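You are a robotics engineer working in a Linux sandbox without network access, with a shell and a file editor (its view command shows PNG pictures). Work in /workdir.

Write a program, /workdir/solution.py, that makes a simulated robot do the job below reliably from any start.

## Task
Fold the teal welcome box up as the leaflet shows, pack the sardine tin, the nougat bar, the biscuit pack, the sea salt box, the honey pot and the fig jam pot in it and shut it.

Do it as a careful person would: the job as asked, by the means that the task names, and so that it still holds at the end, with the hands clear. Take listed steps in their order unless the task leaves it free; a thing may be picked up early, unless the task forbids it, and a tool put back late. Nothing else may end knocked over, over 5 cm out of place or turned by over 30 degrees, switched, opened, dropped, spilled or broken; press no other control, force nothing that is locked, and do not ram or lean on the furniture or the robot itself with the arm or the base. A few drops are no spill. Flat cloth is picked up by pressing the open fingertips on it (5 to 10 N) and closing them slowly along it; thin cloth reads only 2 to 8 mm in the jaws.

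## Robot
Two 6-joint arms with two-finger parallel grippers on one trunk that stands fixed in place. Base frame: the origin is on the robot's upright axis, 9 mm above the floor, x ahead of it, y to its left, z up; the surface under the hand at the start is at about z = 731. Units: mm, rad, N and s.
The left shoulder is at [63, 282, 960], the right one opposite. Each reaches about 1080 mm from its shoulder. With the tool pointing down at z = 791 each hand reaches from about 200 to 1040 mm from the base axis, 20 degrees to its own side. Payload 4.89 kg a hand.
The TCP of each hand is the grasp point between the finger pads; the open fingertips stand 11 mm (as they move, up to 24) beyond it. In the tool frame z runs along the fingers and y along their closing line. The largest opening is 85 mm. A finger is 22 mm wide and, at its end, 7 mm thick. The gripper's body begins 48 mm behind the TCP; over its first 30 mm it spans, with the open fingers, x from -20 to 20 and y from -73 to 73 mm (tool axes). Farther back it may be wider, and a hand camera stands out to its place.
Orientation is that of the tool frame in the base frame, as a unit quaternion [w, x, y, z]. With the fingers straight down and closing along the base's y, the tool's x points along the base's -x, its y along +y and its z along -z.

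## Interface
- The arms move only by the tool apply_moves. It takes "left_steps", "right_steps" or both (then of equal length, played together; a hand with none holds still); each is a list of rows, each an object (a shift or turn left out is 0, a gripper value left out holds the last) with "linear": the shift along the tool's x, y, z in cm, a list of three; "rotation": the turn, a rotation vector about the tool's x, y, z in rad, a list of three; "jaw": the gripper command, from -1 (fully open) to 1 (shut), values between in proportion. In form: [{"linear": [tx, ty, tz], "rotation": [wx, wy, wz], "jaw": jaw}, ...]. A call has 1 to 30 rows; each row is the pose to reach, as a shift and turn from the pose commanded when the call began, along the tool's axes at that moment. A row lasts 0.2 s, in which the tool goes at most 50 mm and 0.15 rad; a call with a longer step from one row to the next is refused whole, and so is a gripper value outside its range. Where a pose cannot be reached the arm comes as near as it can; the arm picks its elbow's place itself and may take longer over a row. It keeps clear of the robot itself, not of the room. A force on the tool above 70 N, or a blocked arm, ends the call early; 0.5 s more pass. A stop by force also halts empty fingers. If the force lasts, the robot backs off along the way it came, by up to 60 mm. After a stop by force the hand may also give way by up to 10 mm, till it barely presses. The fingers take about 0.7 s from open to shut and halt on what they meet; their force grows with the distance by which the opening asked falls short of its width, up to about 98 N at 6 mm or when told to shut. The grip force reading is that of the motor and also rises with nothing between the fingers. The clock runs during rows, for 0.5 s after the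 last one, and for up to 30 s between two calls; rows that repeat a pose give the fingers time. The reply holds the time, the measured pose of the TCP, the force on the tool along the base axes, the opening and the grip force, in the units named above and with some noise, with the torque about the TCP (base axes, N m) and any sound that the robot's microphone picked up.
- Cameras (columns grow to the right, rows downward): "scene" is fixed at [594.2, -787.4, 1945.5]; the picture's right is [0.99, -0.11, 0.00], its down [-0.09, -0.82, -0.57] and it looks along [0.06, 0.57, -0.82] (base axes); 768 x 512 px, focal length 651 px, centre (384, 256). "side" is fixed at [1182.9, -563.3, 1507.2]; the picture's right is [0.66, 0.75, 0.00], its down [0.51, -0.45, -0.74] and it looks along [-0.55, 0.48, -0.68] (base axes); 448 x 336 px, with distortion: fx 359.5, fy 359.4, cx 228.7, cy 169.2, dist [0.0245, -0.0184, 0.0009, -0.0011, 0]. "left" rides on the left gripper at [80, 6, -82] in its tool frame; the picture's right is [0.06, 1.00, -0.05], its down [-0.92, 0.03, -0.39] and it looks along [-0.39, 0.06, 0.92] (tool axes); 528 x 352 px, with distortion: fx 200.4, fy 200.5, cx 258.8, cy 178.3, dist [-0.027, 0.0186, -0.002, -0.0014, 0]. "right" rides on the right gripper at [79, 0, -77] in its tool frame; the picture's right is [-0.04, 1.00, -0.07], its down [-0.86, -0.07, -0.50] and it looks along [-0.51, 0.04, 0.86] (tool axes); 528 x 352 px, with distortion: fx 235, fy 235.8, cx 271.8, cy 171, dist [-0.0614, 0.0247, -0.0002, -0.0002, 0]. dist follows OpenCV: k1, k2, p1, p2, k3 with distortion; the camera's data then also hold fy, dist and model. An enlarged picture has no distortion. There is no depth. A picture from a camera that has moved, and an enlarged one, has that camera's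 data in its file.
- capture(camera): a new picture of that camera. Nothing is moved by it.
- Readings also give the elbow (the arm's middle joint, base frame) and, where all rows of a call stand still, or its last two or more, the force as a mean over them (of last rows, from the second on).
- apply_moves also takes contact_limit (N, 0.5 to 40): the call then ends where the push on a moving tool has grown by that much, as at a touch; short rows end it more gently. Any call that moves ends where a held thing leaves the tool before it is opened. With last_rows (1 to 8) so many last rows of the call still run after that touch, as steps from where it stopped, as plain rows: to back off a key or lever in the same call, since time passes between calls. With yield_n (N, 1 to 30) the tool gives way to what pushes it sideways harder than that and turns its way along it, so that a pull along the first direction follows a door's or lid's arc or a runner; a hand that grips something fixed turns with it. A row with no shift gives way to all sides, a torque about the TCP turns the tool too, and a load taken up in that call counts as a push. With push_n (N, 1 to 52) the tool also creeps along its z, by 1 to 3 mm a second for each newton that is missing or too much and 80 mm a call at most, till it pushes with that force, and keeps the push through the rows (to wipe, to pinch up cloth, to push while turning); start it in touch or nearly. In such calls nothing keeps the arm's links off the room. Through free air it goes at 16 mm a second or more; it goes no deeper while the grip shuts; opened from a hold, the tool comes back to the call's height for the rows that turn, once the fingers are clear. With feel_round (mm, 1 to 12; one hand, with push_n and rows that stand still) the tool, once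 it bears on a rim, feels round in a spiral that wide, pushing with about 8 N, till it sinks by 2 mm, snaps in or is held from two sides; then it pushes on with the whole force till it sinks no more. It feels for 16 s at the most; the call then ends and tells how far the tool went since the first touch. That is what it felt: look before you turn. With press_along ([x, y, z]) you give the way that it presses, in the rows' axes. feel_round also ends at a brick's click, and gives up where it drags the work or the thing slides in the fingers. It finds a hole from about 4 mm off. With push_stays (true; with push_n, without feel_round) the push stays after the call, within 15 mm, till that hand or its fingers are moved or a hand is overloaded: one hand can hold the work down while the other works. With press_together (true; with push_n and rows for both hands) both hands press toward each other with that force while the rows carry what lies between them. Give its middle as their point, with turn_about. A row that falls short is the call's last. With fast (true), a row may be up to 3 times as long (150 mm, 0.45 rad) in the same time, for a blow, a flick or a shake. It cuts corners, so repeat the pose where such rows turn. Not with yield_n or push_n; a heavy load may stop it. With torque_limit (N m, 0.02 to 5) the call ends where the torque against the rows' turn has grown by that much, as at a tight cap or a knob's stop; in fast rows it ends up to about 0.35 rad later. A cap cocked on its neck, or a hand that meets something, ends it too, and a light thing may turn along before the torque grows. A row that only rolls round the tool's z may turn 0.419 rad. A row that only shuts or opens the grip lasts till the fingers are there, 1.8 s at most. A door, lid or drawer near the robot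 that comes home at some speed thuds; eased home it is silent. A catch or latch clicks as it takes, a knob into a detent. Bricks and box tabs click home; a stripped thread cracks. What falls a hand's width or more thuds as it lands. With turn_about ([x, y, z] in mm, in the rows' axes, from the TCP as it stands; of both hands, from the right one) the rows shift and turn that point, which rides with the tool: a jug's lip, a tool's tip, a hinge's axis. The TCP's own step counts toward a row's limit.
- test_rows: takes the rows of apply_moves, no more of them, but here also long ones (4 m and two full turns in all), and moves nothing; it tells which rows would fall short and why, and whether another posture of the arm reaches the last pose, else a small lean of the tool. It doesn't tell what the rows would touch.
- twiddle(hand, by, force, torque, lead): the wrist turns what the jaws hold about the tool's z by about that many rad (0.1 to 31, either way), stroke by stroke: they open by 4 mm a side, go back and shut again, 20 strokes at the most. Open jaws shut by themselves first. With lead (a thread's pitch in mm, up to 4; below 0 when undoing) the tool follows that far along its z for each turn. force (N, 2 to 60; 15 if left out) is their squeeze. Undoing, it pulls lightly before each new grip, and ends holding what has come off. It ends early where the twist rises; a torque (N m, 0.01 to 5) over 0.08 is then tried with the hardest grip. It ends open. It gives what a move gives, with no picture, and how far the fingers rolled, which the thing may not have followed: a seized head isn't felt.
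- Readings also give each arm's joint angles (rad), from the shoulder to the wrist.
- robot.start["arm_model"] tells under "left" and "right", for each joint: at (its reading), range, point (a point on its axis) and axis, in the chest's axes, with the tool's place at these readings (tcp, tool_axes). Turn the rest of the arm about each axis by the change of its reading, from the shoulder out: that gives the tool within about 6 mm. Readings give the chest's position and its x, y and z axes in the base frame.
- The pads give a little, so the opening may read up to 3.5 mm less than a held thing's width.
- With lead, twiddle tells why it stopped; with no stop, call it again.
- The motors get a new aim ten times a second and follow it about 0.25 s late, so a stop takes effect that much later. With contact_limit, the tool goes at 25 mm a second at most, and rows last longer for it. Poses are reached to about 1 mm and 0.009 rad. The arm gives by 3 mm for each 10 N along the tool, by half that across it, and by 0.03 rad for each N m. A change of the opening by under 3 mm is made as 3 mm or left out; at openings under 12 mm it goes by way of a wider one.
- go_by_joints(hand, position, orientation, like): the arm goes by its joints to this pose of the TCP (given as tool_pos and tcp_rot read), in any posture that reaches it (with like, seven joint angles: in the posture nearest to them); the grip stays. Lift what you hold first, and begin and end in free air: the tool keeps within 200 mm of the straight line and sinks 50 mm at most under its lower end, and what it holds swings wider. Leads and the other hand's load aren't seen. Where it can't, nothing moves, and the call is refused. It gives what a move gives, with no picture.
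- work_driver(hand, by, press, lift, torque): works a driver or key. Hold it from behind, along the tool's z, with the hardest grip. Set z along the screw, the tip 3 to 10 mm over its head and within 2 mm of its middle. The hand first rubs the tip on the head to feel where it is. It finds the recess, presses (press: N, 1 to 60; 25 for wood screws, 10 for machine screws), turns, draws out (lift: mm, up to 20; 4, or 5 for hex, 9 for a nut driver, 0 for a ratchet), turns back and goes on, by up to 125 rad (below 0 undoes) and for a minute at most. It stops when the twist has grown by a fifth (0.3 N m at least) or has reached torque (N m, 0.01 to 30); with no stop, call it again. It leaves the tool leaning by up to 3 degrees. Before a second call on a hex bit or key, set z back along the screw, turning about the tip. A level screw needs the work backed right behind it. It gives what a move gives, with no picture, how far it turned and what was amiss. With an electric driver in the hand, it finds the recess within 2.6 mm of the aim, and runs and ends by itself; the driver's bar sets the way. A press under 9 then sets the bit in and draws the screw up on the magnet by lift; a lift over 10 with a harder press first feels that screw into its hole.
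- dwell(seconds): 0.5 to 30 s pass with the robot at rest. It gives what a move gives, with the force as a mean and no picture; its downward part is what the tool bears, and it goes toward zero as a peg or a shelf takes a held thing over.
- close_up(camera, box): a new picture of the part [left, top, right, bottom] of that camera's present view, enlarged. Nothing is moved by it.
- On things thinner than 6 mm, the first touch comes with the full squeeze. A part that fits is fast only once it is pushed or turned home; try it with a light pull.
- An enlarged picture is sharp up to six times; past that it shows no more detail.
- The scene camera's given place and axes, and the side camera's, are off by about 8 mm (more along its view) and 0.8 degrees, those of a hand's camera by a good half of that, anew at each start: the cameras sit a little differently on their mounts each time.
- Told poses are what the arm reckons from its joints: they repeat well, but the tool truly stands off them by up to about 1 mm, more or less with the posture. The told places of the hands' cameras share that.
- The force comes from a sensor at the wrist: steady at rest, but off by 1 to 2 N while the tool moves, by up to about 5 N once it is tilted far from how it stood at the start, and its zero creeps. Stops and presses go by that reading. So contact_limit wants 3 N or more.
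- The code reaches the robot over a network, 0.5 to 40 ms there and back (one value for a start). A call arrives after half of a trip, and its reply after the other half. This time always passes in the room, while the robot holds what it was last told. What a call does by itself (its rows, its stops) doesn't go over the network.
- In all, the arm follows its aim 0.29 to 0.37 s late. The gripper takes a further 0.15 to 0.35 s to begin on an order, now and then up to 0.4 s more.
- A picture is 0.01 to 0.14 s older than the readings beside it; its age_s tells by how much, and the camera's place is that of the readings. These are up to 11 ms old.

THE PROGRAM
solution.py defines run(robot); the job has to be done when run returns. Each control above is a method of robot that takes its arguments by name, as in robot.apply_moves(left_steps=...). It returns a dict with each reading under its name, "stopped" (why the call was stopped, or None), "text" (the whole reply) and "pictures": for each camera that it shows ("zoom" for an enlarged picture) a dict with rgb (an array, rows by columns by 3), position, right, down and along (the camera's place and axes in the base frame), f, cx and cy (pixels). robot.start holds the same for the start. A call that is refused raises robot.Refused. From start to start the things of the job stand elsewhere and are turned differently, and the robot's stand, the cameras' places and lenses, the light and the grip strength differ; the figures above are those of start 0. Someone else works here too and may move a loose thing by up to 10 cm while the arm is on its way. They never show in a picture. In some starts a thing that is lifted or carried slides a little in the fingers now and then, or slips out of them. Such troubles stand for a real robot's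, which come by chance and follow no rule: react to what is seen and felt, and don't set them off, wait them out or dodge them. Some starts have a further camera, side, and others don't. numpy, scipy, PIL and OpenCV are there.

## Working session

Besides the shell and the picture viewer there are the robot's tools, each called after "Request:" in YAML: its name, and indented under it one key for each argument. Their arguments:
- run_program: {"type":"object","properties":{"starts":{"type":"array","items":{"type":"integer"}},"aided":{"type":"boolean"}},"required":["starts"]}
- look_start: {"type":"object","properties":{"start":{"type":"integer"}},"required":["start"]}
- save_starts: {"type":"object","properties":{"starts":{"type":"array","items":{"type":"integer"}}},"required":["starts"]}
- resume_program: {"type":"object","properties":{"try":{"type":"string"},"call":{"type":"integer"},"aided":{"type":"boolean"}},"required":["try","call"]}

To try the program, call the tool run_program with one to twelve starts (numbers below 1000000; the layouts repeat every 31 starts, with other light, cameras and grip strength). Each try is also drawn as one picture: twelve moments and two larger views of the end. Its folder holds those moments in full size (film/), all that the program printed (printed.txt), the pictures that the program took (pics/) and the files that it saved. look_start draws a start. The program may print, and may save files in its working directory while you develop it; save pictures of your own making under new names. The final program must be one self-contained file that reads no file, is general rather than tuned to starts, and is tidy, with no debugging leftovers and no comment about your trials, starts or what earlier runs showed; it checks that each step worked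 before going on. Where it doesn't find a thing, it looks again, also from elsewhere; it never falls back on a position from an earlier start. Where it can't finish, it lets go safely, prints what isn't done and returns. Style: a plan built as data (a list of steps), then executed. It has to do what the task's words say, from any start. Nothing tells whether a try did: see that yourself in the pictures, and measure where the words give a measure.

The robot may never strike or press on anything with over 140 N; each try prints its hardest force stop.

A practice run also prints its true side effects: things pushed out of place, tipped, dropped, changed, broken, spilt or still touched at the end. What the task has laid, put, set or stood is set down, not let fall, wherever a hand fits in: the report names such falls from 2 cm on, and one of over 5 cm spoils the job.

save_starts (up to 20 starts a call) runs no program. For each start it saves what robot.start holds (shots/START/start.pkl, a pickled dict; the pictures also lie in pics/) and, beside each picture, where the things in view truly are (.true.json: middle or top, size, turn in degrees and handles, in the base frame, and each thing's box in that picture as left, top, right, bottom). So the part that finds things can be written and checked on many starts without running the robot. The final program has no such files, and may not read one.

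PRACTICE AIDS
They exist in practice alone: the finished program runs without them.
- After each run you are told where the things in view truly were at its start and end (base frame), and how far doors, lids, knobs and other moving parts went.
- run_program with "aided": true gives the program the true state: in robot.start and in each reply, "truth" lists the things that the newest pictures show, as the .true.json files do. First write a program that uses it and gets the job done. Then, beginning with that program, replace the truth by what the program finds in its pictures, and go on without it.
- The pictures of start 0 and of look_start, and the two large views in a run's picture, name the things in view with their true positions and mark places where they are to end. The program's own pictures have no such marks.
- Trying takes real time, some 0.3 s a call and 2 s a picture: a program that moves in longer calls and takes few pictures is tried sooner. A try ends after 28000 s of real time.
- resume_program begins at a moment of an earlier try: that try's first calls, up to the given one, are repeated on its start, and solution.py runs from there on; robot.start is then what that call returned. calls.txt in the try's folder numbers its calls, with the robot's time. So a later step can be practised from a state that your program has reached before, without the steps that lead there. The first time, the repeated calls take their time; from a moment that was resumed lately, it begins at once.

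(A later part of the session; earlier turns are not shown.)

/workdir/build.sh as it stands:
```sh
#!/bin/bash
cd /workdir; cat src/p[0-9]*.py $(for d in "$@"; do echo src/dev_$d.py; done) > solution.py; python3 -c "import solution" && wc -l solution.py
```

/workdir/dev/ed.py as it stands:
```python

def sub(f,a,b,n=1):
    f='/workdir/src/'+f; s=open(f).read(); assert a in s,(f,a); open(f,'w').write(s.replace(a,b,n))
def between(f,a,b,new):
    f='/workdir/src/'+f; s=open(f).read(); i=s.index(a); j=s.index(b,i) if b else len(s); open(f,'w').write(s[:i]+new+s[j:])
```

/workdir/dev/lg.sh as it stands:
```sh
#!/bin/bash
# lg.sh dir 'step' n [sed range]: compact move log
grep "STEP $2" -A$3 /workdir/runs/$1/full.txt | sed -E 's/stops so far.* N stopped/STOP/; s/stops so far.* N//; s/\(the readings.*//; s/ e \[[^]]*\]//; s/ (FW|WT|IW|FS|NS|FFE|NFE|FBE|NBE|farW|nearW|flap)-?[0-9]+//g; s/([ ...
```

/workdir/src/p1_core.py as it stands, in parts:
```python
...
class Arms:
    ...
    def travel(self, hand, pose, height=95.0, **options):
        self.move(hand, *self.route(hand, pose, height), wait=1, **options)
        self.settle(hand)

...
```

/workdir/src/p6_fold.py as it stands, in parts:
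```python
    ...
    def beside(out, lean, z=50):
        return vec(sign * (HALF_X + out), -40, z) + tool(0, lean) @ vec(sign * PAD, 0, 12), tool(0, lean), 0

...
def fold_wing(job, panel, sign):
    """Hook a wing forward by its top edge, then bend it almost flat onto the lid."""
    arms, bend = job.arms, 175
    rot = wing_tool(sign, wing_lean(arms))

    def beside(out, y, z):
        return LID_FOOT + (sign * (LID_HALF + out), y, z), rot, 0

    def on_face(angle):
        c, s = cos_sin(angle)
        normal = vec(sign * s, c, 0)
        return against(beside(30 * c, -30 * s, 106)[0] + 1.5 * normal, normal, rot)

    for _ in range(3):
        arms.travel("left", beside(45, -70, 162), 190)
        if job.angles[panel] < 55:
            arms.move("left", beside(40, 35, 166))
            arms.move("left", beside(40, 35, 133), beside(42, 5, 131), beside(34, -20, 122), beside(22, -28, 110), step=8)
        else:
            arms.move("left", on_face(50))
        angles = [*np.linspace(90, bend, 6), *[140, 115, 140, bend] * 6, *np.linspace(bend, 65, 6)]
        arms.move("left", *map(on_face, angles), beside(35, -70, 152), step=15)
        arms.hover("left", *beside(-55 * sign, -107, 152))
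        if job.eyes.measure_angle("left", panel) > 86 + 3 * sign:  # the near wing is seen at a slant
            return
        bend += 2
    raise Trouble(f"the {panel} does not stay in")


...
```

```bash
cd /workdir && python3 dev/show.py 073_start66 fold_wing 3 0:6; cat src/dev_log.py src/dev_b.py; dev/lg.sh 073_start67 'fold_wing' 12;  dev/lg.sh 073_start65 'fold_wing' 12
```

```text
37 left fold_wing far wing LF0 L47 LLW88 RLW-0 BW42 RBE85 LBE86 LS89 BOX
38 scene fold_wing far wing LF0 L47 LLW88 RLW-0 BW42 RBE85 LBE86 LS89 BOX
39 left fold_wing near wing LF0 L56 LLW88 RLW85 WT81 BW33 LBE86 RS89 BOX
40 left fold_wing near wing LF0 L56 LLW88 RLW92 WT81 BW33 LBE86 RBE84 BOX
41 left fold_wing near wing LF0 L56 LLW88 RLW95 WT81 BW33 LBE86 RS89 BOX
42 left fold_wing near wing LF0 L56 LLW88 RLW96 WT81 BW33 LBE86 RS89 BOX


import pickle, traceback
np.set_printoptions(precision=1, suppress=True, linewidth=200)
class Log:
    def __init__(s, robot):
        s.r = robot; s.start = robot.start; s.Refused = robot.Refused; s.shots = []; s.T = {}; s.last = robot.start; s.tag = ''; s.job = None; s.n = -1; s.out = []; s.note(robot.start)
    def note(s, r):
        s.n += 1
        if 'left_tool_pos' in r: s.last = r
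        s.fresh = {t['name']: t for t in r.get('truth') or []}; s.T.update(s.fresh); return r
    def capture(s, camera):
        r = s.note(s.r.capture(camera=camera)); j = s.job
        p = dict(r['pictures'][camera]); p['rgb'] = cv2.imencode('.png', p['rgb'])[1]
        s.shots.append(dict(camera=camera, tag=s.tag, pic=p, T=dict(s.T), fresh=list(s.fresh), state={k: v for k, v in s.last.items() if k not in ('pictures', 'truth')},
                            frame=(j.arms.frame.origin, j.arms.frame.yaw), angles=dict(j.angles), errors=dict(j.eyes.errors)))
        return r
    def __getattr__(s, k):
        return lambda **a: s.note(getattr(s.r, k)(**a))
    def err(s):
        b = s.T['teal welcome box']; F = Frame(vec(*b['centre'][:2], b['foot_top_z'][0]), b['yaw']); f = s.job.arms.frame
        return 'e%.0f,%.0f,%.0f' % (*F.from_base(f.origin)[:2], wrap(f.yaw - F.yaw))
    def dump(s):
        pickle.dump(dict(shots=s.shots, start={k: v for k, v in s.start.items() if k != 'pictures'}), open('log.pkl', 'wb'))
TN = {'far side': 'left side', 'near side': 'right side', 'flap': 'lid flap', 'far wing': 'left lid wing', 'near wing': 'right lid wing'}
def tn(p): return 'teal welcome box ' + TN.get(p, p.replace('far', 'left').replace('near', 'right'))
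def ab(p): return ''.join(w[0] for w in p.split()).upper() if ' ' in p and 'wing' not in p else p.replace(' wing', 'W')
_attempt, _run, _Job, _choose = attempt, run, Job, Eyes.choose
FULL = open('full.txt', 'w')
def say(*a): print(*a, file=FULL, flush=True)
def state(L): return ' '.join('%s%.0f' % (ab(p), L.fresh[tn(p)]['now']) for p in PANELS if tn(p) in L.fresh and abs(L.fresh[tn(p)]['now']) > 1)
def choose(s, view, panel, ranges):
    _choose(s, view, panel, ranges); L = s.arms.robot
    L.out += ['%s=%.0f/%s' % (ab(p), s.angles[p], '%.0f' % L.fresh[tn(p)]['now'] if tn(p) in L.fresh else '?') for p in ranges]
Eyes.choose = choose
_ma = Eyes.measure_angle
def measure_angle(s, hand, p):
    L = s.arms.robot; n = len(L.out); a = _ma(s, hand, p)
    if len(L.out) == n: L.out += ['%s~%.0f/%s' % (ab(p), a, '%.0f' % L.fresh[tn(p)]['now'] if tn(p) in L.fresh else '?')]
    return a
Eyes.measure_angle = measure_angle
_mt = Arms.move_together
def move_together(s, paths, *a, **k):
    try: _mt(s, paths, *a, **k)
    finally:
        for h, P in paths.items():
            say('  c%d t%.0f' % (s.robot.n, s.state['t']), h[0], s.pose(h)[0], 'e', s.pose(h)[0] - P[-1][0], 'F', s.force(h), 'w%.1f/%.0f' % (s.width(h), s.state[h + '_grasp_force']), state(s.robot), *[l[:150] for l in s.state['text'].split('\n') if not l.startswith(('t:', 'left', 'right', 'chest', 'stops so'))])
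Arms.move_together = move_together
def attempt(job, tries, action, arguments):
    if action in (hands_off, open_jaws, withdraw): return _attempt(job, tries, action, arguments)
    L = job.arms.robot; L.tag = action.__name__ + ' ' + ' '.join(map(str, arguments[:1])); L.out = []; say('STEP', L.tag, 'after call', L.n)
    if job.things:
        A = job.arms; pickle.dump(dict(job={k: v for k, v in job.__dict__.items() if k not in ('arms', 'eyes', 'views', 'things', 'fixtures', 'work_place')}, wp=job.work_place and (job.work_place.origin, job.work_place.yaw), fixtures=job.fixtures[::6, ::6], things={n: (t.size, t.frame.origin, t.frame.yaw) for n, t in job.things.items()},
            arms={k: v for k, v in A.__dict__.items() if k not in ('robot', 'state', 'frame')}, frame=(A.frame.origin, A.frame.yaw), errors=job.eyes.errors, T=L.T, tag=L.tag), open('st%d.pkl' % L.n, 'wb'))
    n0 = L.n
    try: _attempt(job, tries, action, arguments)
    finally:
        if action is not map_table:
            L.capture('scene'); extra = ''
            if action is pack:
                t, b = L.T[arguments[0]], L.T['teal welcome box']; extra = '%s y%.0f t%.0f' % (job.arms.frame.from_base(vec(*t['centre'][:2], t['foot_top_z'][0])).round().astype(int), wrap(t['yaw'] - b['yaw'], 90), t['tilt'])
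            line = 'c%d t%.0f %s %s | %s %s' % (n0, L.last['t'], L.tag.replace('fold_ear ', '').replace('fold_side ', '').replace('fold_wing ', ''), ' '.join(L.out), extra or state(L), L.err()); say(line)
def Job(robot):
    j = robot.job = _Job(robot)
    if RESUME:
        d = pickle.load(open('/workdir/runs/%s/st%d.pkl' % RESUME, 'rb')); j.angles.update(d['job'].pop('angles')); j.__dict__.update(d['job']); j.arms.__dict__.update(d['arms']); j.arms.frame = Frame(*d['frame']); j.work_place = d['wp'] and Frame(*d['wp']); j.eyes.errors = d['errors']
        j.fixtures = np.kron(d['fixtures'], np.ones((6, 6), np.float32)); j.things = {n: replace(THINGS[n], size=t[0], frame=Frame(*t[1:])) for n, t in d['things'].items()}; robot.T = d['T']; robot.n = RESUME[1]
        while PLAN[0][2].__name__ + ' ' + ' '.join(map(str, PLAN[0][3:4])) != d['tag']: PLAN.pop(0)
        if STEPS: del PLAN[STEPS:]
    return j
def run(robot):
    if RESUME and 'arm_model' not in robot.start: robot.start['arm_model'] = pickle.load(open('/workdir/shots/0/start.pkl', 'rb'))['arm_model']
    L = Log(robot)
    try: _run(L)
    except Exception: print('\n'.join(l[:130] for l in traceback.format_exc().splitlines() if '^^' not in l)[-600:])
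    L.dump()
RESUME = None; STEPS = 0
def auto_resume(robot, table):
    """dev: pick the resume point by the robot's time"""
    global RESUME
    def at(d, c): return [float(l.split()[1]) for l in open('/workdir/runs/%s/calls.txt' % d) if l.split()[0] == str(c)][0]
    RESUME = min(table, key=lambda x: abs(at(*x) - robot.start['t']))
_run2 = run
def run(robot):
    if TABLE: auto_resume(robot, TABLE)
    _run2(robot)
TABLE = None
STEP fold_wing far wing after call 185
 c186 l [-137 41 204] F [-0 -2 0] w0.0/20 BW63 lid26
 c187 l [-132 148 209] F [-1 -2 -0] w0.0/20 BW63 lid26
 c188 l [-116 85 157] F [-5 0 7] w0.0/20 BW49 lid42
 c190 l [-127 43 194] F [-0 -1 0] w0.0/20 BW60 lid29
 c191 l [-146 5 195] F [-0 -1 0] w0.0/20 BW60 lid29
c185 far wing farW=88/91 | BW60 lid29 e1,1,0
STEP fold_wing near wing after call 193
 c194 l [136 42 205] F [-0 -2 0] w0.0/20 BW60 lid29
 c195 l [132 147 209] F [-0 -2 0] w0.0/20 BW60 lid29
 c196 l [115 84 154] F [4 -0 5] w0.0/19 BW58 lid32
 c198 l [127 42 195] F [-0 -1 0] w0.0/20 BW61 lid28
 c199 l [36 5 194] F [-0 -1 0] w0.0/20 BW61 lid28
c193 near wing nearW~95/89 | BW61 lid28 e2,-0,0
STEP fold_flap after call 201
 c202 l [0 -50 70] F [-0 -0 0] w0.0/20 lid28
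 c204 l [-0 -39 16] F [-0 -0 -0] w0.0/20 lid28
 c205 l [-0 -40 5] F [2 1 11] w0.0/18 lid28
 c206 l [-0 -40 4] F [2 1 20] w0.0/18 lid27
 c207 l [-0 -40 4] F [3 1 19] w0.0/17 lid27
STEP fold_wing far wing after call 202
 c203 l [-137 42 204] F [0 -0 -0] w0.0/17 BW63 lid26
 c204 l [-132 147 209] F [0 -0 -0] w0.0/17 BW63 lid26
 c205 l [-116 83 155] F [-3 0 2] w0.0/17 BW61 lid29
 c207 l [-127 42 195] F [0 -0 -0] w0.0/17 BW64 lid26
 c208 l [-146 5 194] F [0 0 -0] w0.0/17 BW64 lid26
c202 far wing farW=89/90 | BW64 lid26 e2,-3,0
STEP fold_wing near wing after call 210
 c211 l [136 43 205] F [0 -0 0] w0.0/17 BW64 lid26
 c212 l [132 147 209] F [0 -0 -0] w0.0/17 BW64 lid26
 c213 l [114 84 153] F [4 0 1] w0.0/17 BW59 lid30
 c215 l [127 42 195] F [0 -0 0] w0.0/18 BW64 lid26
 c216 l [36 5 195] F [1 -0 -0] w0.0/17 BW64 lid26
c210 near wing nearW~96/91 | BW64 lid26 e2,-3,0
STEP fold_flap after call 218
 c219 l [0 -50 69] F [0 -0 0] w0.0/17 lid25
 c223 l [0 -39 17] F [0 0 0] w0.0/18 lid25
 c224 l [0 -39 5] F [6 -0 11] w0.0/15 lid25
 c225 l [0 -39 4] F [10 -0 20] w0.0/14 lid24
 c226 l [-0 -39 4] F [1 0 19] w0.0/14 lid24
```

View /workdir/pics/a.png

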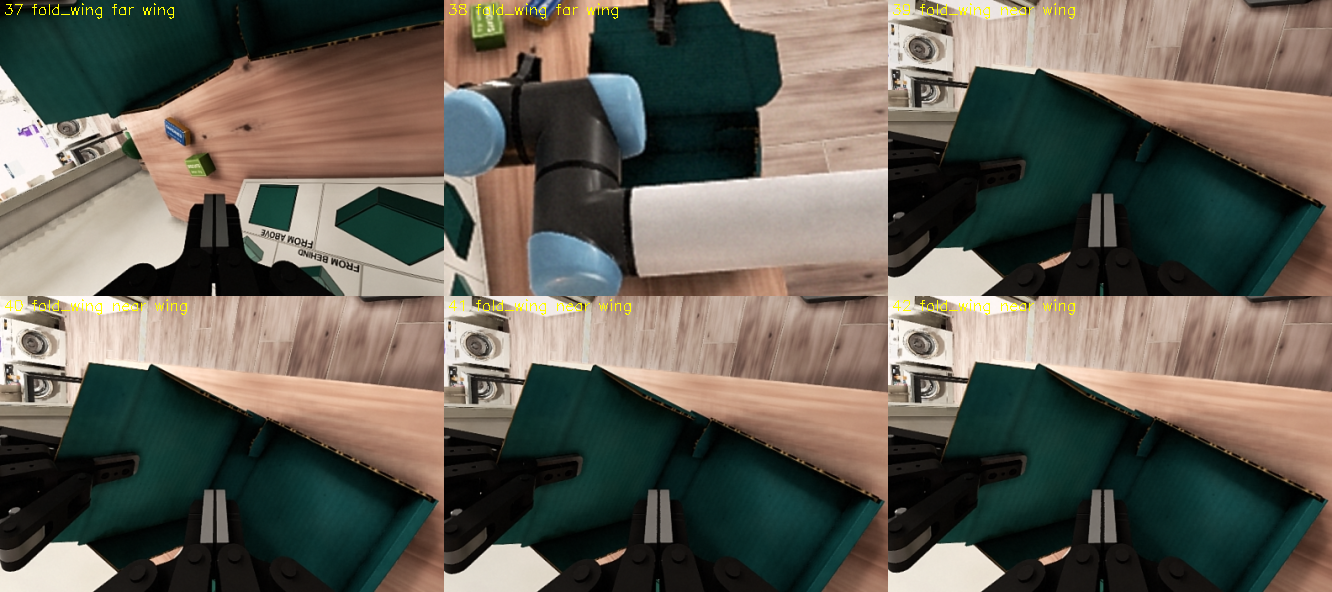

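```bash
cd /workdir && for d in runs/07[13]_start* runs/068_start*; do echo ${d#runs/} $(grep -A3 'STEP fold_wing' $d/full.txt | awk 'NR==4||NR==9' | sed -E 's/.* F (\[[^]]*\]) w[0-9.]+(\/[0-9]+).* (BW[0-9]+).*/\1\2 \3/' | tr -s ' ' | tr '\n' ' '); done; sed -n 1,396p src/p1_core.py
```

```text
071_start58 [-1.8 1.3 4.4]/33 BW64 [6.4 5.6 4.6]/33 BW64
071_start59 [-7.6 3.8 3.4]/28 BW60 [1.4 2.9 3.5]/28 BW60
071_start61 [-5.2 -0.6 5.4]/35 BW64 [2.4 3. 6.2]/34 BW64
071_start62
071_start63 [-3.2 -1.9 2.2]/71 BW68 [4.5 1.5 2.4]/80 BW69
071_start64 [-2. -1.5 0.7]/69 BW59 [5.9 1.6 1.3]/69 BW61
071_start65
071_start70 [-4.6 1.9 0.4]/41 BW62 [3.5 0.3 3. ]/40 BW61
071_start71 [-2. -0.9 1.6]/34 BW60 [ 5.6 -0.6 3.3]/34 BW61
071_start72 [-4.7 1.9 3.3]/51 BW60 [4.3 2.1 3.3]/51 BW60
071_start75 [-2.2 -0.1 1.3]/52 BW67 [5.3 0. 2.2]/51 BW65
071_start81 [-6.3 -0.4 0.6]/36 BW57 [2.7 1.2 1.8]/36 BW60
073_start58 [-2.1 2.8 6.7]/33 BW60 [6.5 4.9 4.1]/33 BW62
073_start61 [-5. -0.9 5.2]/35 BW59 [2.6 2.6 6.3]/35 BW60
073_start62 [-0.6 0.4 2.6]/70 BW68 [7.9 0.1 2.5]/69 BW65
073_start65 [-3.7 0.5 2.2]/17 BW61 [4.4 0.4 1.8]/17 BW59
073_start66 [-8.1 4.6 11.4]/18 BW43 [5.6 2.7 9.1]/18 BW41
073_start67 [-5.7 0. 7.9]/20 BW49 [ 4. -0.7 5.1]/19 BW58
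073_start68 [-3. 0.6 1.8]/27 BW62 [4.6 0.6 2.2]/28 BW61
073_start69 [-3.8 1.7 1.7]/32 BW57 [4.9 0.9 1.7]/32 BW58
073_start73 [-4.3 1.1 -1.1]/52 BW62 [4. 0.9 0. ]/52 BW63
073_start74 [-0.4 0. 3.6]/26 BW54 [8. 1.9 4.2]/25 BW57
068_start35 [-4.9 1.5 2.3]/56 BW65 [3. 2. 2.4]/55 BW64
068_start37 [-4.2 0.7 2.6]/25 BW60 [3.1 0.4 3.4]/25 BW62
068_start38 [-2.3 2. 1.8]/67 BW63 [4.9 1.8 2.1]/67 BW61
068_start46 [-3.8 2.1 4.7]/72 BW57 [3.5 1.5 5. ]/71 BW60
068_start48 [-4.4 2.5 0.3]/57 BW67 [4.1 2.7 0.5]/57 BW67
068_start49 [-3.2 -0.3 3.4]/71 BW67 [ 4. -0.8 2.9]/70 BW67
068_start5 [-3.3 -0.8 0.1]/74 BW61 [4.4 2. 1.7]/84 BW64
068_start51 [-5.2 1.7 3.2]/66 BW68 [1.8 1.7 4.4]/66 BW67
068_start52 [-5.6 -0.7 -1.3]/26 BW55 [2. 0.8 2.1]/26 BW54
068_start54 [-3.3 -0.3 1.6]/25 BW63 [ 5.2 -0.9 2.3]/25 BW61
068_start56 [-5.5 0.3 1.5]/58 BW67 [2.6 0.6 2.3]/58 BW64
068_start57 [-4.1 2. 2.1]/62 BW67 [3.4 2.5 1.8]/62 BW64
"""Fold the teal welcome box, pack six things in it and shut it.

Most poses are given in the box frame: its origin lies on the table under the middle of the box's
floor, x points to the robot, y to the lid (the robot's right) and z up. Units: mm, degrees, N.
A pose is (fingertip, rotation matrix, opening); an opening of None leaves the jaws as they are.
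"""
from contextlib import suppress
from dataclasses import dataclass, replace
from functools import cache
from itertools import product

import cv2
import numpy as np
from scipy.optimize import least_squares
from scipy.spatial.transform import Rotation

X, Y, Z = np.eye(3)
HANDS = ("left", "right")
OTHER = {"left": "right", "right": "left"}
SIDE = {"left": -1, "right": 1}


class Trouble(Exception):
    """A step did not work."""


class Dropped(Trouble):
    """The carried thing left the fingers."""


# ---------------------------------------------------------------------------------- geometry

def vec(*values):
    return np.array(values, float)


def unit(v):
    return v / np.maximum(np.linalg.norm(v, axis=-1, keepdims=True), 1e-9)


def raised(points, height):
    return np.concatenate([points, np.full((*points.shape[:-1], 1), float(height))], -1)


def ramp(value, zero, one):
    return np.clip((value - zero) / (one - zero), 0, 1)


def cos_sin(angle):
    return np.cos(np.radians(angle)), np.sin(np.radians(angle))


def heading(v):
    return np.degrees(np.arctan2(v[1], v[0]))


def wrap(angle, period=360):
    return (angle + period / 2) % period - period / 2


def turn(axis, angle):
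    return cv2.Rodrigues(np.radians(angle) * axis)[0]


def upright(angle):
    """The direction in the y-z plane that lies this far above +y."""
    return vec(0, *cos_sin(angle))


def tool(spin=0.0, lean_x=0.0, lean_y=0.0):
    """Fingers down, the camera turned from +x by spin, the wrist leaning toward +x and +y."""
    return turn(vec(-lean_y, lean_x, 0), 1) @ turn(Z, spin) @ np.diag([1.0, -1.0, -1.0])


def spin_and_lean(rot):
    """The inverse of tool()."""
    up = -rot[:, 2]
    lean = np.degrees(np.arccos(np.clip(up[2], -1, 1))) * up[:2] / max(np.hypot(*up[:2]), 1e-9)
    return vec(heading(turn(vec(lean[1], -lean[0], 0), 1) @ rot[:, 0]), *lean)


@dataclass
class Frame:
    """An upright frame, given in the robot's base frame."""
    origin: np.ndarray
    yaw: float

    @property
    def rot(self):
        c, s = cos_sin(self.yaw)
        return np.array([[c, -s, 0], [s, c, 0], [0, 0, 1]])

    def to_base(self, points):
        return self.origin + np.asarray(points, float) @ self.rot.T

    def from_base(self, points):
        return (points - self.origin) @ self.rot

    def moved(self, x, y, yaw=0.0, z=0.0):
        return Frame(self.to_base((x, y, z)), self.yaw + yaw)


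def rectangle(x0, x1, y0, y1):
    return np.array([(x0, y0), (x1, y0), (x1, y1), (x0, y1)], float)


def edge_normals(outline):
    normals = unit((np.roll(outline, -1, 0) - outline)[:, ::-1] * (1, -1))
    return normals * np.sign(normals[0] @ (outline[0] - outline.mean(0)))


def rim_points(outline, spacing):
    """Points along a convex outline, with their outward normals."""
    points, normals = [], []
    for start, end, normal in zip(outline, np.roll(outline, -1, 0), edge_normals(outline)):
        count = max(1, int(np.linalg.norm(end - start) / spacing))
        points.extend(start + (end - start) * (np.arange(count)[:, None] + 0.5) / count)
        normals.extend([normal] * count)
    return np.array(points), np.array(normals)


def outside(points, outline):
    """About how far points lie outside a convex outline; below zero they lie inside."""
    normals = edge_normals(outline)
    return (points[..., :2] @ normals.T - np.sum(normals * outline, 1)).max(-1)


def prism(outline, low, high, rot, shift):
    """A convex solid as the normals and offsets of its faces; the two flat faces come first."""
    sides = edge_normals(outline)
    normals = np.vstack([Z, -Z, raised(sides, 0)]) @ rot.T
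    return normals, vec(high, -low, *np.sum(sides * outline, 1)) + normals @ shift


def cast(origin, rays, solids):
    """How far each ray goes till it meets a solid, and whether it meets one of the flat faces."""
    depth, flat = np.full(len(rays), np.inf), np.zeros(len(rays), bool)
    for normals, offsets in solids:
        slope = rays @ normals.T + 1e-12
        reach = (offsets - normals @ origin) / slope
        entries = np.where(slope < 0, reach, -np.inf)
        entry = entries.max(1)
        met = (0 < entry) & (entry < np.minimum(depth, np.where(slope > 0, reach, np.inf).min(1)))
        depth[met], flat[met] = entry[met], entries[met].argmax(1) < 2
    return depth, flat


# ---------------------------------------------------------------------------------- the robot

PAD = 11.0  # half the width of a finger
SHUT_TIP = np.array([(x, side * y, z) for x in (-PAD, PAD) for side in (-1, 1)
                     for y, z in ((7, 0), (12.5, -6))])
WRIST, WRIST_OFFSET, WRIST_LINK, ARM_SPAN = 242.0, 133.6, 100.0, 806.0


def tip_length(gap):
    """How far the fingertips stand beyond the TCP at this opening."""
    return np.sqrt(57.15 ** 2 - (gap / 2 - 5.2) ** 2) - 32.9


def hand_parts(gap):
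    """The hand as outlines in the tool's y and z, measured from the fingertips, each with its extent in x."""
    half, body = gap / 2, -78 - tip_length(gap)
    finger = [(PAD, [(half, 0), (half + 7, 0), (half + 12.5, -6), (half + 12.5, -30), (half, -38)]),
              (14, [(half + 12.5, -30), (half + 31, -47), (half + 34, -58), (half + 2, -58), (half + 2, -38)]),
              (19.5, [(half * 0.8, -56), (half + 33, -56), (62 + half / 6, body + 12), (37, body - 15), (5, body)])]
    parts = [(np.array(outline) * (side, 1), -x, x) for x, outline in finger for side in (-1, 1)]
    return parts + [(rectangle(-40, 40, body - 160, body), -56, 40), (rectangle(-45, 45, body - 38, body - 4), 40, 97)]


@cache
def hand_points(gap):
    return np.array([(x, y, z) for outline, low, high in hand_parts(gap) for x in np.linspace(low, high, 5)
                     for y, z in (*outline, *rim_points(outline, 3)[0])])


def against(point, normal, rot):
    """The pose in which the shut fingers just touch a face at this point."""
    corners = SHUT_TIP @ rot.T
    height = corners @ normal
    weight = np.exp((height.min() - height) / 1.5)
    touching = weight @ corners / weight.sum()
    return point - touching - normal * (height.min() - touching @ normal), rot, 0


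class Arms:
    """Moves the hands along lists of poses in the box frame."""

    def __init__(self, robot):
        self.robot = robot
        self.state = robot.start
        self.frame = Frame(vec(760, 0, 740), 180.0)
        chest, axes = vec(*self.state["chest position"]), np.array(self.state["chest axes"])
        self.shoulder = {hand: chest + robot.start["arm_model"][hand]["point"][0] @ axes for hand in HANDS}
        self.aim = {hand: self.tcp(hand) for hand in HANDS}
        self.gap = {hand: min(self.width(hand), 85.0) for hand in HANDS}
        self.pressing = set()
        self.clicks = 0

    def tcp(self, hand):
        w, x, y, z = self.state[hand + "_tcp_rot"]
        return vec(*self.state[hand + "_tool_pos"]), Rotation.from_quat([x, y, z, w]).as_matrix()

    def pose(self, hand):
        """The measured fingertip and rotation."""
        tcp, rot = self.tcp(hand)
        return self.frame.from_base(tcp + tip_length(self.gap[hand]) * rot[:, 2]), self.frame.rot.T @ rot

    def width(self, hand):
        return self.state[hand + "_width"]

    def grip(self, hand):
        return self.state[hand + "_grasp_force"]

    def force(self, hand):
        return vec(*self.state[hand + "_wrist_force"]) @ self.frame.rot

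    def solids(self):
        """Both hands in the base frame, a little enlarged and without their cameras."""
        solids = []
        for hand in HANDS:
            tcp, rot = self.tcp(hand)
            gap = np.clip(self.width(hand), 0, 85)
            solids += [prism(outline + 4 * unit(outline - outline.mean(0)), low - 3, high + 3, rot[:, [1, 2, 0]],
                             tcp + tip_length(gap) * rot[:, 2]) for outline, low, high in hand_parts(gap)[:-1]]
        return solids

    def posture(self, hand, tcp, rot):
        """The arm's heading, its stretch and its last joint's angle at a pose in the base frame."""
        wrist = tcp - WRIST * rot[:, 2] - self.shoulder[hand]
        offset = SIDE[hand] * WRIST_OFFSET
        ahead = np.sqrt(max(wrist[:2] @ wrist[:2] - offset ** 2, 1.0))
        pan = heading(wrist) - heading((ahead, offset))
        across = vec(*cos_sin(pan + 90), 0)
        link = np.cross(rot[:, 2], across)
        link /= np.linalg.norm(link)
        stretch = np.linalg.norm(wrist - offset * across - WRIST_LINK * link)
        return pan, stretch, heading(-link @ rot)

    def lack(self, hand, pose, frame=None):
        """How much too far away a pose is; below zero it can be reached."""
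        frame = frame or self.frame
        rot = frame.rot @ pose[1]
        tcp = frame.to_base(pose[0]) - tip_length(pose[2] or 0) * rot[:, 2]
        _, stretch, roll = self.posture(hand, tcp, rot)
        return stretch - ARM_SPAN if abs(roll) < 168 else np.inf

    def least_lean(self, hand, path_of):
        """The least lean toward the robot at which the hand reaches all of path_of(lean)."""
        for lean in range(0, 31, 3):
            if all(self.lack(hand, pose) < 0 for pose in path_of(lean)):
                return lean
        raise Trouble(f"the {hand} hand cannot reach its work")

    def within_reach(self, hand, pose):
        """The pose, with the wrist leaning toward the shoulder as far as is needed to reach it."""
        tip, rot, gap = pose
        axis = unit(np.cross(Z, self.frame.from_base(self.shoulder[hand]) - tip))
        for lean in range(0, 60, 2):
            if self.lack(hand, (tip, turn(axis, lean) @ rot, self.gap[hand] if gap is None else gap)) < 0:
                return tip, turn(axis, lean) @ rot, gap
        return pose

    def _rows(self, paths, step):
        """Cut equally long lists of poses into rows (tcp, rotation, opening) in the base frame."""
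        def numbers(hand, tip, rot, gap):
            pan, _, roll = self.posture(hand, tip - tip_length(gap) * rot[:, 2], rot)
            spin, *lean = spin_and_lean(rot)
            wound = pan + 180 + roll
            return vec(*tip, wound + wrap(spin - wound), *lean, gap)

        now = {}
        for hand in paths:
            tcp, rot = self.aim[hand]
            now[hand] = numbers(hand, tcp + tip_length(self.gap[hand]) * rot[:, 2], rot, self.gap[hand])
        rows = {hand: [] for hand in paths}
        for poses in zip(*paths.values()):
            goal, count = {}, 1
            for hand, (tip, rot, gap) in zip(paths, poses):
                self.gap[hand] = self.gap[hand] if gap is None else float(np.clip(gap, 0, 85))
                goal[hand] = numbers(hand, self.frame.to_base(tip), self.frame.rot @ rot, self.gap[hand])
                change = goal[hand] - now[hand]
                spin, lean = np.radians([abs(change[3]), np.hypot(*change[4:6])])
                angle = np.sqrt(spin ** 2 + lean ** 2 + spin * lean)
                length = np.linalg.norm(change[:3]) + 24 * angle + 0.15 * abs(change[6])
                count = max(count, int(np.ceil(max(length / step, angle / 0.14))))
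            for hand, pose in zip(paths, poses):
                for q in np.linspace(now[hand], goal[hand], count + 1)[1:]:
                    rot = tool(*q[3:6])
                    rows[hand].append((q[:3] - tip_length(q[6]) * rot[:, 2], rot,
                                       None if pose[2] is None else self.gap[hand]))
            now = goal
        return rows

    def _step(self, hand, row):
        tcp, rot = self.aim[hand]
        step = {"linear": (rot.T @ (row[0] - tcp) / 10).tolist(),
                "rotation": Rotation.from_matrix(rot.T @ row[1]).as_rotvec().tolist()}
        return step if row[2] is None else {**step, "jaw": 1 - 2 * row[2] / 85}

    def move_together(self, paths, step=45.0, wait=0, carrying=False, **options):
        rows = {hand: path + path[-1:] * wait for hand, path in self._rows(paths, step).items()}
        while any(rows.values()):
            steps = {hand + "_steps": [self._step(hand, row) for row in rows[hand][:30]] for hand in rows}
            self.state = self.robot.apply_moves(**steps, **options)
            stopped, text = self.state["stopped"], self.state["text"]
            self.clicks += sum(line.count("click") for line in text.splitlines() if line.startswith("heard"))
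            short = "out of reach" in text or "passed its limit" in text
            for hand in rows:
                lost_aim = stopped or short or "push_n" in options
                self.aim[hand] = self.tcp(hand) if lost_aim else rows[hand][:30][-1][:2]
            done = 30
            if stopped and "held thing" in stopped:
                if carrying:
                    raise Dropped("it slipped out of the fingers")
                # Card that lay against both fingers counts as held: go on from that row.
                done = int(stopped.split()[3].rstrip(":")) - 1
            elif stopped and "contact_limit" in options:
                return
            elif stopped or short:
                raise Trouble(stopped or "a pose was out of reach")
            rows = {hand: path[min(done, len(path) - bool(stopped)):] for hand, path in rows.items()}

    def move(self, hand, *poses, **options):
        self.move_together({hand: poses}, **options)

    def move_gently(self, hand, *poses):
        self.move(hand, *poses, step=5, contact_limit=25)
        if self.state["stopped"]:
            raise Trouble("the card has caught on something")

    def settle(self, hand):
        """In free air: count further moves from where the hand really is."""
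        self.aim[hand] = self.tcp(hand)

    def route(self, hand, pose, height):
        """Straight up to the height, across, and straight down to the pose."""
        tip, rot = self.pose(hand)
        return [self.within_reach(hand, (vec(*tip[:2], max(tip[2], height)), rot, None)),
                self.within_reach(hand, (vec(*pose[0][:2], max(pose[0][2], height)), *pose[1:])), pose]

    def travel(self, hand, pose, height=95.0, **options):
        self.move(hand, *self.route(hand, pose, height), wait=1, **options)
        self.settle(hand)

    def hover(self, hand, tip, rot, gap=None, height=95.0):
        """Travel to a place where the hand's lean does not matter."""
        self.travel(hand, self.within_reach(hand, (vec(*tip), rot, gap)), height)

    def rest_pose(self, hand):
        """Out of the other hand's way, with a view of the hand's own half of the table."""
        place = self.frame.from_base(vec(600, -SIDE[hand] * 400, self.frame.origin[2] + 350))
        return place, self.frame.rot.T @ tool(180, -12), 0

    def rest(self, *hands, height=180.0):
        self.move_together({hand: self.route(hand, self.rest_pose(hand), height) for hand in hands}, wait=1)
        for hand in hands:
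            self.settle(hand)

    def lower(self, hand, pose, limit, **options):
        """Go down gently till something is met; returns how far above the pose that was."""
        self.move(hand, pose, step=4, contact_limit=limit, **options)
        self.settle(hand)
        return self.pose(hand)[0][2] - pose[0][2]

    def touch(self, hand, place, rot):
        """Set the shut fingers on the flat card; returns the force reading from before the touch."""
        self.travel(hand, against(vec(*place, 14), Z, rot))
        free = self.force(hand)
        for depth in (-3, -7, -11):
            self.move(hand, against(vec(*place, depth), Z, rot), step=4)
            if (self.force(hand) - free)[2] > 5:
                return free
        raise Trouble("the card is not felt where it was seen")

    def press(self, hand, place, rot, force):
        """Hold the card down, with no sideways push, until the hand is moved again."""
        free, shift = self.touch(hand, place, rot), np.zeros(3)
        self.settle(hand)
        self.pressing.add(hand)
        for _ in range(3):
            self.move(hand, (self.pose(hand)[0] + shift, rot, None), wait=4,
                      push_n=force, push_stays=True, press_along=(-Z @ rot).tolist())
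            felt = self.force(hand) - free
            if np.hypot(*felt[:2]) < 3 and felt[2] > 0.8 * force:
                break
            shift = vec(*felt[:2], 0) / 3.5

    def lift_off(self, hand):
        if hand in self.pressing:
            self.pressing.remove(hand)
            self.settle(hand)
            tip, rot = self.pose(hand)
            self.move(hand, (tip + 100 * Z, rot, None), step=25, wait=1)
            self.settle(hand)
```

```bash
cd /workdir && cat dev/res.sh && python3 - <<'E'
exec(open('/workdir/dev/ed.py').read())
sub('p6_fold.py','beside(30 * c, -30 * s, 106)','beside(30 * c, -30 * s, 121)')
sub('p6_fold.py','beside(34, -20, 122), beside(22, -28, 110), step=8)','beside(34, -20, 128), beside(22, -28, 126), step=8)')
sub('p6_fold.py','''    for _ in range(3):
        arms.travel("left", beside(45, -70, 162), 190)''','''    for enough in (86, 85, 78):
        arms.travel("left", beside(45, -70, 162), 190)''')
sub('p6_fold.py','> 86 + 3 * sign:','> enough + 3 * sign:')
E
dev/res.sh 'fold_wing far wing' 3 073_start66 073_start67 073_start62
```

```text
#!/bin/bash
# res.sh 'step' nsteps dir... : dev build that resumes at this step in any of these tries
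cd /workdir; ./build.sh log b $X >/dev/null; st=$1; n=$2; shift 2; T=""
for d in "$@"; do c=$(grep -m1 "STEP $st" runs/$d/full.txt | awk '{print $NF}'); T="$T('$d',$c),"; echo -n "$d $c; "; done; echo "TABLE=[$T]; STEPS=$n" >> solution.py
073_start66 179; 073_start67 185; 073_start62 223; 
```

Request:
resume_program:
  try: "073_start66"
  call: 179
  aided: true

```text
start 66: the program ran to its end; ended at 428 s after 35 calls; force stops 0; side effects: none; picture: runs/074_start66/film.png
truly, at the start (base frame, mm): teal welcome box middle [764.0, 85.0, 747.0], turned 171.0 degrees; sardine tin middle [898.0, -281.0, 757.0], turned 58.0 degrees; teal welcome box inside top [764.0, 83.0, 749.0], turned 171.0 degrees; nougat bar middle [664.0, 416.0, 757.0], turned 2.0 degrees; biscuit pack middle [985.0, -238.0, 761.0], turned 97.0 degrees; sea salt box middle [675.0, 497.0, 763.0], turned 66.0 degrees; honey pot middle [699.0, -347.0, 764.0], turned -169.0 degrees; fig jam pot middle [762.0, 455.0, 764.0], turned 164.0 degrees; teal welcome box lid flap middle [715.0, -230.0, 747.0], turned to 0.0 degrees (shut 90.0, open 0.0); teal welcome box right front ear middle [662.0, 214.0, 747.0], turned to -0.0 degrees (shut 90.0, open 0.0); teal welcome box right lid wing middle [620.0, -116.0, 747.0], turned to 0.0 degrees (shut 90.0, open 0.0); teal welcome box lid middle [731.0, -130.0, 747.0], turned to 0.0 degrees (shut 90.0, open 0.0); teal welcome box inner wall middle [789.0, 249.0, 747.0], turned to -0.0 degrees (shut 90.0, open 0.0); teal welcome box wall top middle [785.0, 222.0, 747.0], turned to -0.0 degrees (shut 90.0, open 0.0); tennis ball middle [873.0, 404.0, 783.0], turned -93.0 degrees; teal welcome box front wall middle [781.0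, 195.0, 747.0], turned to -0.0 degrees (shut 90.0, open 0.0)
truly, at the end (base frame, mm): teal welcome box middle [747.0, 85.0, 747.0], turned 171.0 degrees; sardine tin middle [898.0, -281.0, 757.0], turned 58.0 degrees; teal welcome box inside top [747.0, 84.0, 749.0], turned 171.0 degrees; nougat bar middle [664.0, 416.0, 757.0], turned 2.0 degrees; biscuit pack middle [985.0, -238.0, 761.0], turned 97.0 degrees; sea salt box middle [675.0, 497.0, 763.0], turned 66.0 degrees; honey pot middle [699.0, -347.0, 764.0], turned -169.0 degrees; fig jam pot middle [762.0, 455.0, 764.0], turned 164.0 degrees; teal welcome box lid flap middle [706.0, -180.0, 874.0], turned to 58.0 degrees (shut 90.0, open 0.0); teal welcome box right front ear middle [693.0, 178.0, 773.0], turned to 89.6 degrees (shut 90.0, open 0.0); teal welcome box right lid wing middle [627.0, -91.0, 827.0], turned to 90.2 degrees (shut 90.0, open 0.0); teal welcome box wall top middle [760.0, 168.0, 797.0], turned to 80.9 degrees (shut 90.0, open 0.0); tennis ball middle [873.0, 404.0, 783.0], turned -93.0 degrees; teal welcome box lid middle [716.0, -113.0, 810.0], turned to 11.9 degrees (shut 90.0, open 0.0); teal welcome box front wall middle [760.0, 171.0, 772.0], turned to 89.5 degrees (shut 90.0, open 0.0); teal welcome box inner wall middle [759.0, 164.0, 773.0], turned to 98.2 degrees (shut 90.0, open 0.0)
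truly, parts that move: teal welcome box lid flap turns from 90 (shut) to 0 (open) degrees: 0 at the start, -4.1 to 116.2 on the way, 58 at the end; teal welcome box right front ear turns from 90 (shut) to 0 (open) degrees: -0 at the start, -72 to 110.8 on the way, 89.6 at the end; teal welcome box right lid wing turns from 90 (shut) to 0 (open) degrees: 0 at the start, 0 to 131.3 on the way, 90.2 at the end; teal welcome box lid turns from 90 (shut) to 0 (open) degrees: 0 at the start, 0 to 33.4 on the way, 11.9 at the end; teal welcome box inner wall turns from 90 (shut) to 0 (open) degrees: -0 at the start, -0 to 109.5 on the way, 98.2 at the end; teal welcome box wall top turns from 90 (shut) to 0 (open) degrees: -0 at the start, -0 to 99.1 on the way, 80.9 at the end; teal welcome box front wall turns from 90 (shut) to 0 (open) degrees: -0 at the start, -0 to 90.8 on the way, 89.5 at the end; teal welcome box right side turns from 90 (shut) to 0 (open) degrees: 0 at the start, 0 to 159.1 on the way, 88.7 at the end
The box is folded, packed and shut.
```

Request:
resume_program:
  try: "073_start67"
  call: 185
  aided: true

```text
start 67: the program ran to its end; ended at 448 s after 35 calls; force stops 0; side effects: none; picture: runs/075_start67/film.png
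truly, at the start (base frame, mm): teal welcome box middle [798.0, 41.0, 742.0], turned 169.0 degrees; sardine tin middle [810.0, -365.0, 753.0], turned -141.0 degrees; teal welcome box inside top [797.0, 39.0, 744.0], turned 169.0 degrees; nougat bar middle [700.0, -348.0, 752.0], turned -55.0 degrees; biscuit pack middle [795.0, -507.0, 755.0], turned -29.0 degrees; sea salt box middle [732.0, 326.0, 759.0], turned -52.0 degrees; honey pot middle [947.0, 237.0, 761.0], turned 71.0 degrees; fig jam pot middle [739.0, 406.0, 761.0], turned 61.0 degrees; teal welcome box right lid wing middle [646.0, -153.0, 742.0], turned to 0.0 degrees (shut 90.0, open 0.0); teal welcome box lid flap middle [735.0, -272.0, 742.0], turned to 0.0 degrees (shut 90.0, open 0.0); teal welcome box right front ear middle [701.0, 175.0, 742.0], turned to -0.0 degrees (shut 90.0, open 0.0); teal welcome box lid middle [755.0, -172.0, 742.0], turned to 0.0 degrees (shut 90.0, open 0.0); teal welcome box right back ear middle [657.0, -44.0, 742.0], turned to 0.0 degrees (shut 90.0, open 0.0); teal welcome box inner wall middle [830.0, 204.0, 742.0], turned to -0.0 degrees (shut 90.0, open 0.0); teal welcome box wall top middle [825.0, 177.0, 742.0], turned to -0.0 degrees (shut 90.0, open 0.0); teal welcome box back wall middle [776.0, -68.0, 742.0], turned to -0.0 degrees (shut 90.0, open 0.0)
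truly, at the end (base frame, mm): teal welcome box middle [773.0, 42.0, 742.0], turned 148.0 degrees; sardine tin middle [810.0, -365.0, 753.0], turned -141.0 degrees; teal welcome box inside top [772.0, 40.0, 744.0], turned 148.0 degrees; nougat bar middle [700.0, -348.0, 752.0], turned -55.0 degrees; biscuit pack middle [795.0, -507.0, 755.0], turned -29.0 degrees; sea salt box middle [732.0, 326.0, 759.0], turned -52.0 degrees; honey pot middle [982.0, 196.0, 761.0], turned 72.0 degrees; fig jam pot middle [739.0, 406.0, 761.0], turned 61.0 degrees; teal welcome box lid flap middle [631.0, -190.0, 865.0], turned to 57.7 degrees (shut 90.0, open 0.0); teal welcome box left lid wing middle [749.0, -172.0, 819.0], turned to 90.8 degrees (shut 90.0, open 0.0); teal welcome box lid middle [667.0, -131.0, 801.0], turned to 13.3 degrees (shut 90.0, open 0.0); teal welcome box right lid wing middle [592.0, -76.0, 819.0], turned to 88.5 degrees (shut 90.0, open 0.0)
truly, parts that move: teal welcome box right lid wing turns from 90 (shut) to 0 (open) degrees: 0 at the start, 0 to 150.9 on the way, 88.5 at the end; teal welcome box lid flap turns from 90 (shut) to 0 (open) degrees: 0 at the start, -3.2 to 115.5 on the way, 57.7 at the end; teal welcome box right front ear turns from 90 (shut) to 0 (open) degrees: -0 at the start, -64.1 to 111.8 on the way, 89.6 at the end; teal welcome box lid turns from 90 (shut) to 0 (open) degrees: 0 at the start, 0 to 35.5 on the way, 13.3 at the end; teal welcome box right back ear turns from 90 (shut) to 0 (open) degrees: 0 at the start, -64.1 to 117.2 on the way, 88 at the end; teal welcome box inner wall turns from 90 (shut) to 0 (open) degrees: -0 at the start, -0 to 109.5 on the way, 97.7 at the end; teal welcome box wall top turns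 from 90 (shut) to 0 (open) degrees: -0 at the start, -0 to 99.1 on the way, 81.3 at the end; teal welcome box back wall turns from 90 (shut) to 0 (open) degrees: -0 at the start, -0 to 62.9 on the way, 62.5 at the end
The box is folded, packed and shut.
```

Request:
resume_program:
  try: "073_start62"
  call: 223
  aided: true

```text
start 62: the program ran to its end; ended at 541 s after 41 calls; force stops 0; side effects: none; picture: runs/076_start62/film.png
truly, at the start (base frame, mm): teal welcome box middle [733.0, 115.0, 733.0], turned -147.0 degrees; sardine tin middle [669.0, 377.0, 743.0], turned -80.0 degrees; teal welcome box inside top [734.0, 114.0, 734.0], turned -147.0 degrees; nougat bar middle [782.0, -407.0, 742.0], turned 5.0 degrees; biscuit pack middle [745.0, -329.0, 745.0], turned 122.0 degrees; sea salt box middle [598.0, 366.0, 748.0], turned -25.0 degrees; honey pot middle [649.0, 534.0, 749.0], turned 168.0 degrees; fig jam pot middle [857.0, -305.0, 749.0], turned -38.0 degrees; teal welcome box right back ear middle [693.0, -44.0, 733.0], turned to 0.0 degrees (shut 90.0, open 0.0); teal welcome box inner wall middle [642.0, 254.0, 733.0], turned to -0.0 degrees (shut 90.0, open 0.0); teal welcome box wall top middle [657.0, 231.0, 733.0], turned to -0.0 degrees (shut 90.0, open 0.0); teal welcome box right lid wing middle [762.0, -130.0, 733.0], turned to 0.0 degrees (shut 90.0, open 0.0); teal welcome box right side middle [632.0, 49.0, 733.0], turned to 0.0 degrees (shut 90.0, open 0.0); teal welcome box front wall middle [672.0, 208.0, 733.0], turned to -0.0 degrees (shut 90.0, open 0.0); teal welcome box right front ear middle [570.0, 143.0, 733.0], turned to -0.0 degrees (shut 90.0, open 0.0); teal welcome box left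 front ear middle [772.0, 276.0, 733.0], turned to -0.0 degrees (shut 90.0, open 0.0)
truly, at the end (base frame, mm): teal welcome box middle [742.0, 97.0, 733.0], turned -158.0 degrees; sardine tin middle [669.0, 377.0, 743.0], turned -80.0 degrees; teal welcome box inside top [742.0, 95.0, 734.0], turned -158.0 degrees; nougat bar middle [782.0, -407.0, 742.0], turned 5.0 degrees; biscuit pack middle [745.0, -329.0, 745.0], turned 122.0 degrees; sea salt box middle [583.0, 472.0, 748.0], turned 6.0 degrees; honey pot middle [649.0, 534.0, 749.0], turned 168.0 degrees; fig jam pot middle [857.0, -305.0, 749.0], turned -38.0 degrees; teal welcome box wall top middle [710.0, 174.0, 782.0], turned to 80.7 degrees (shut 90.0, open 0.0); teal welcome box lid flap middle [842.0, -151.0, 862.0], turned to 58.4 degrees (shut 90.0, open 0.0); teal welcome box right lid wing middle [730.0, -115.0, 815.0], turned to 95.9 degrees (shut 90.0, open 0.0); teal welcome box front wall middle [709.0, 177.0, 757.0], turned to 89.5 degrees (shut 90.0, open 0.0); teal welcome box inner wall middle [712.0, 170.0, 759.0], turned to 98.3 degrees (shut 90.0, open 0.0); teal welcome box right front ear middle [647.0, 148.0, 758.0], turned to 89.6 degrees (shut 90.0, open 0.0); teal welcome box left front ear middle [772.0, 199.0, 757.0], turned to 89.6 degrees (shut 90.0, open 0.0); tennis ball middle [872.0, 479.0, 768.0], turned -95.0 degrees
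truly, parts that move: teal welcome box right back ear turns from 90 (shut) to 0 (open) degrees: 0 at the start, -67.9 to 116.1 on the way, 87.8 at the end; teal welcome box inner wall turns from 90 (shut) to 0 (open) degrees: -0 at the start, -0 to 109.5 on the way, 98.3 at the end; teal welcome box wall top turns from 90 (shut) to 0 (open) degrees: -0 at the start, -0 to 98.5 on the way, 80.7 at the end; teal welcome box right lid wing turns from 90 (shut) to 0 (open) degrees: 0 at the start, 0 to 149.7 on the way, 95.9 at the end; teal welcome box right side turns from 90 (shut) to 0 (open) degrees: 0 at the start, 0 to 158.7 on the way, 88.8 at the end; teal welcome box front wall turns from 90 (shut) to 0 (open) degrees: -0 at the start, -0 to 90.6 on the way, 89.5 at the end; teal welcome box right front ear turns from 90 (shut) to 0 (open) degrees: -0 at the start, -67.9 to 113.6 on the way, 89.6 at the end; teal welcome box left front ear turns from 90 (shut) to 0 (open) degrees: -0 at the start, -61 to 114.1 on the way, 89.6 at the end
The box is folded, packed and shut.
```

```bash
cd /workdir && for d in $(ls -t runs | head -3); do echo $d; dev/lg.sh $d 'fold_wing far' 14; grep '^c' runs/$d/full.txt | tail -1; done
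```

```text
076_start62
STEP fold_wing far wing after call 223
 c224 l [-137 41 204] F [4 -0 0] w0.0/70 BW70 lid20
 c225 l [-132 148 208] F [4 -0 0] w0.0/70 BW70 lid20
 c226 l [-115 84 170] F [0 2 2] w0.0/70 BW70 lid20
 c228 l [-127 42 195] F [4 -0 0] w0.0/70 BW67 lid23
 c229 l [-147 5 196] F [4 -0 0] w0.0/70 BW67 lid22
c223 far wing farW=95/91 | BW67 lid22 e-2,-5,-0
STEP fold_wing near wing after call 231
 c232 l [137 42 205] F [3 -0 1] w0.0/69 BW67 lid22
 c233 l [132 147 208] F [3 -0 0] w0.0/69 BW67 lid22
 c234 l [115 85 169] F [7 2 2] w0.0/69 BW67 lid23
 c236 l [127 42 194] F [4 -0 0] w0.0/70 BW68 lid21
 c237 l [37 4 195] F [4 -0 0] w0.0/70 BW68 lid21
 c239 l [137 42 204] F [3 -0 0] w0.0/70 BW68 lid21
 c240 l [120 104 170] F [3 -0 0] w0.0/70 BW68 lid21
c246 t537 fold_flap  BW=34/? lid=-3/? flap=59/58 | FW90 WT81 IW98 flap58 FS90 FFE90 FBE86 NS89 NFE90 e1,1,-0
075_start67
STEP fold_wing far wing after call 185
 c186 l [-137 42 204] F [-0 -2 0] w0.0/20 BW63 lid26
 c187 l [-132 147 208] F [-1 -2 0] w0.0/20 BW63 lid26
 c188 l [-115 87 172] F [-5 3 7] w0.0/18 BW56 lid36
 c190 l [-126 42 194] F [-1 -2 0] w0.0/20 BW61 lid28
 c191 l [-146 5 195] F [-0 -1 0] w0.0/20 BW61 lid28
c185 far wing farW=88/91 | BW61 lid28 e1,1,0
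STEP fold_wing near wing after call 193
 c194 l [136 44 204] F [-1 -2 0] w0.0/20 BW61 lid28
 c195 l [131 146 209] F [0 -3 0] w0.0/20 BW61 lid28
 c196 l [114 85 170] F [3 1 4] w0.0/18 BW60 lid28
 c198 l [127 41 195] F [-0 -1 0] w0.0/21 BW62 lid27
 c199 l [36 4 195] F [0 -2 0] w0.0/20 BW62 lid27
c193 near wing nearW~95/88 | BW62 lid27 e2,-1,0
STEP fold_flap after call 201
c201 t443 fold_flap  BW=16/? lid=17/? flap=58/58 | FW90 WT81 IW98 flap58 FS90 FFE90 NS90 NFE90 e-1,0,0
074_start66
STEP fold_wing far wing after call 179
 c180 l [-137 42 205] F [-1 1 -0] w0.0/18 BW63 lid26
 c181 l [-132 147 208] F [-1 2 -0] w0.0/18 BW62 lid26
 c182 l [-115 85 171] F [-6 6 6] w0.0/17 BW56 lid33
 c184 l [-126 42 194] F [-2 1 -0] w0.0/18 BW60 lid30
 c185 l [-146 5 195] F [-2 1 -1] w0.0/18 BW60 lid29
c179 far wing farW=90/91 | BW60 lid29 e-1,3,-0
STEP fold_wing near wing after call 187
 c188 l [136 42 204] F [-1 1 -0] w0.0/17 BW60 lid29
 c189 l [131 147 208] F [-2 0 -0] w0.0/18 BW60 lid29
 c190 l [114 85 171] F [2 4 6] w0.0/18 BW56 lid33
 c192 l [126 42 195] F [-1 2 -1] w0.0/17 BW62 lid27
 c193 l [36 4 195] F [-1 2 -1] w0.0/18 BW62 lid27
c187 near wing nearW~95/90 | BW62 lid27 e2,0,-0
STEP fold_flap after call 195
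c195 t423 fold_flap  BW=10/? lid=25/? flap=58/58 | FW90 WT81 IW98 flap58 FS89 FBE86 NS89 NFE90 e-2,1,-0
```

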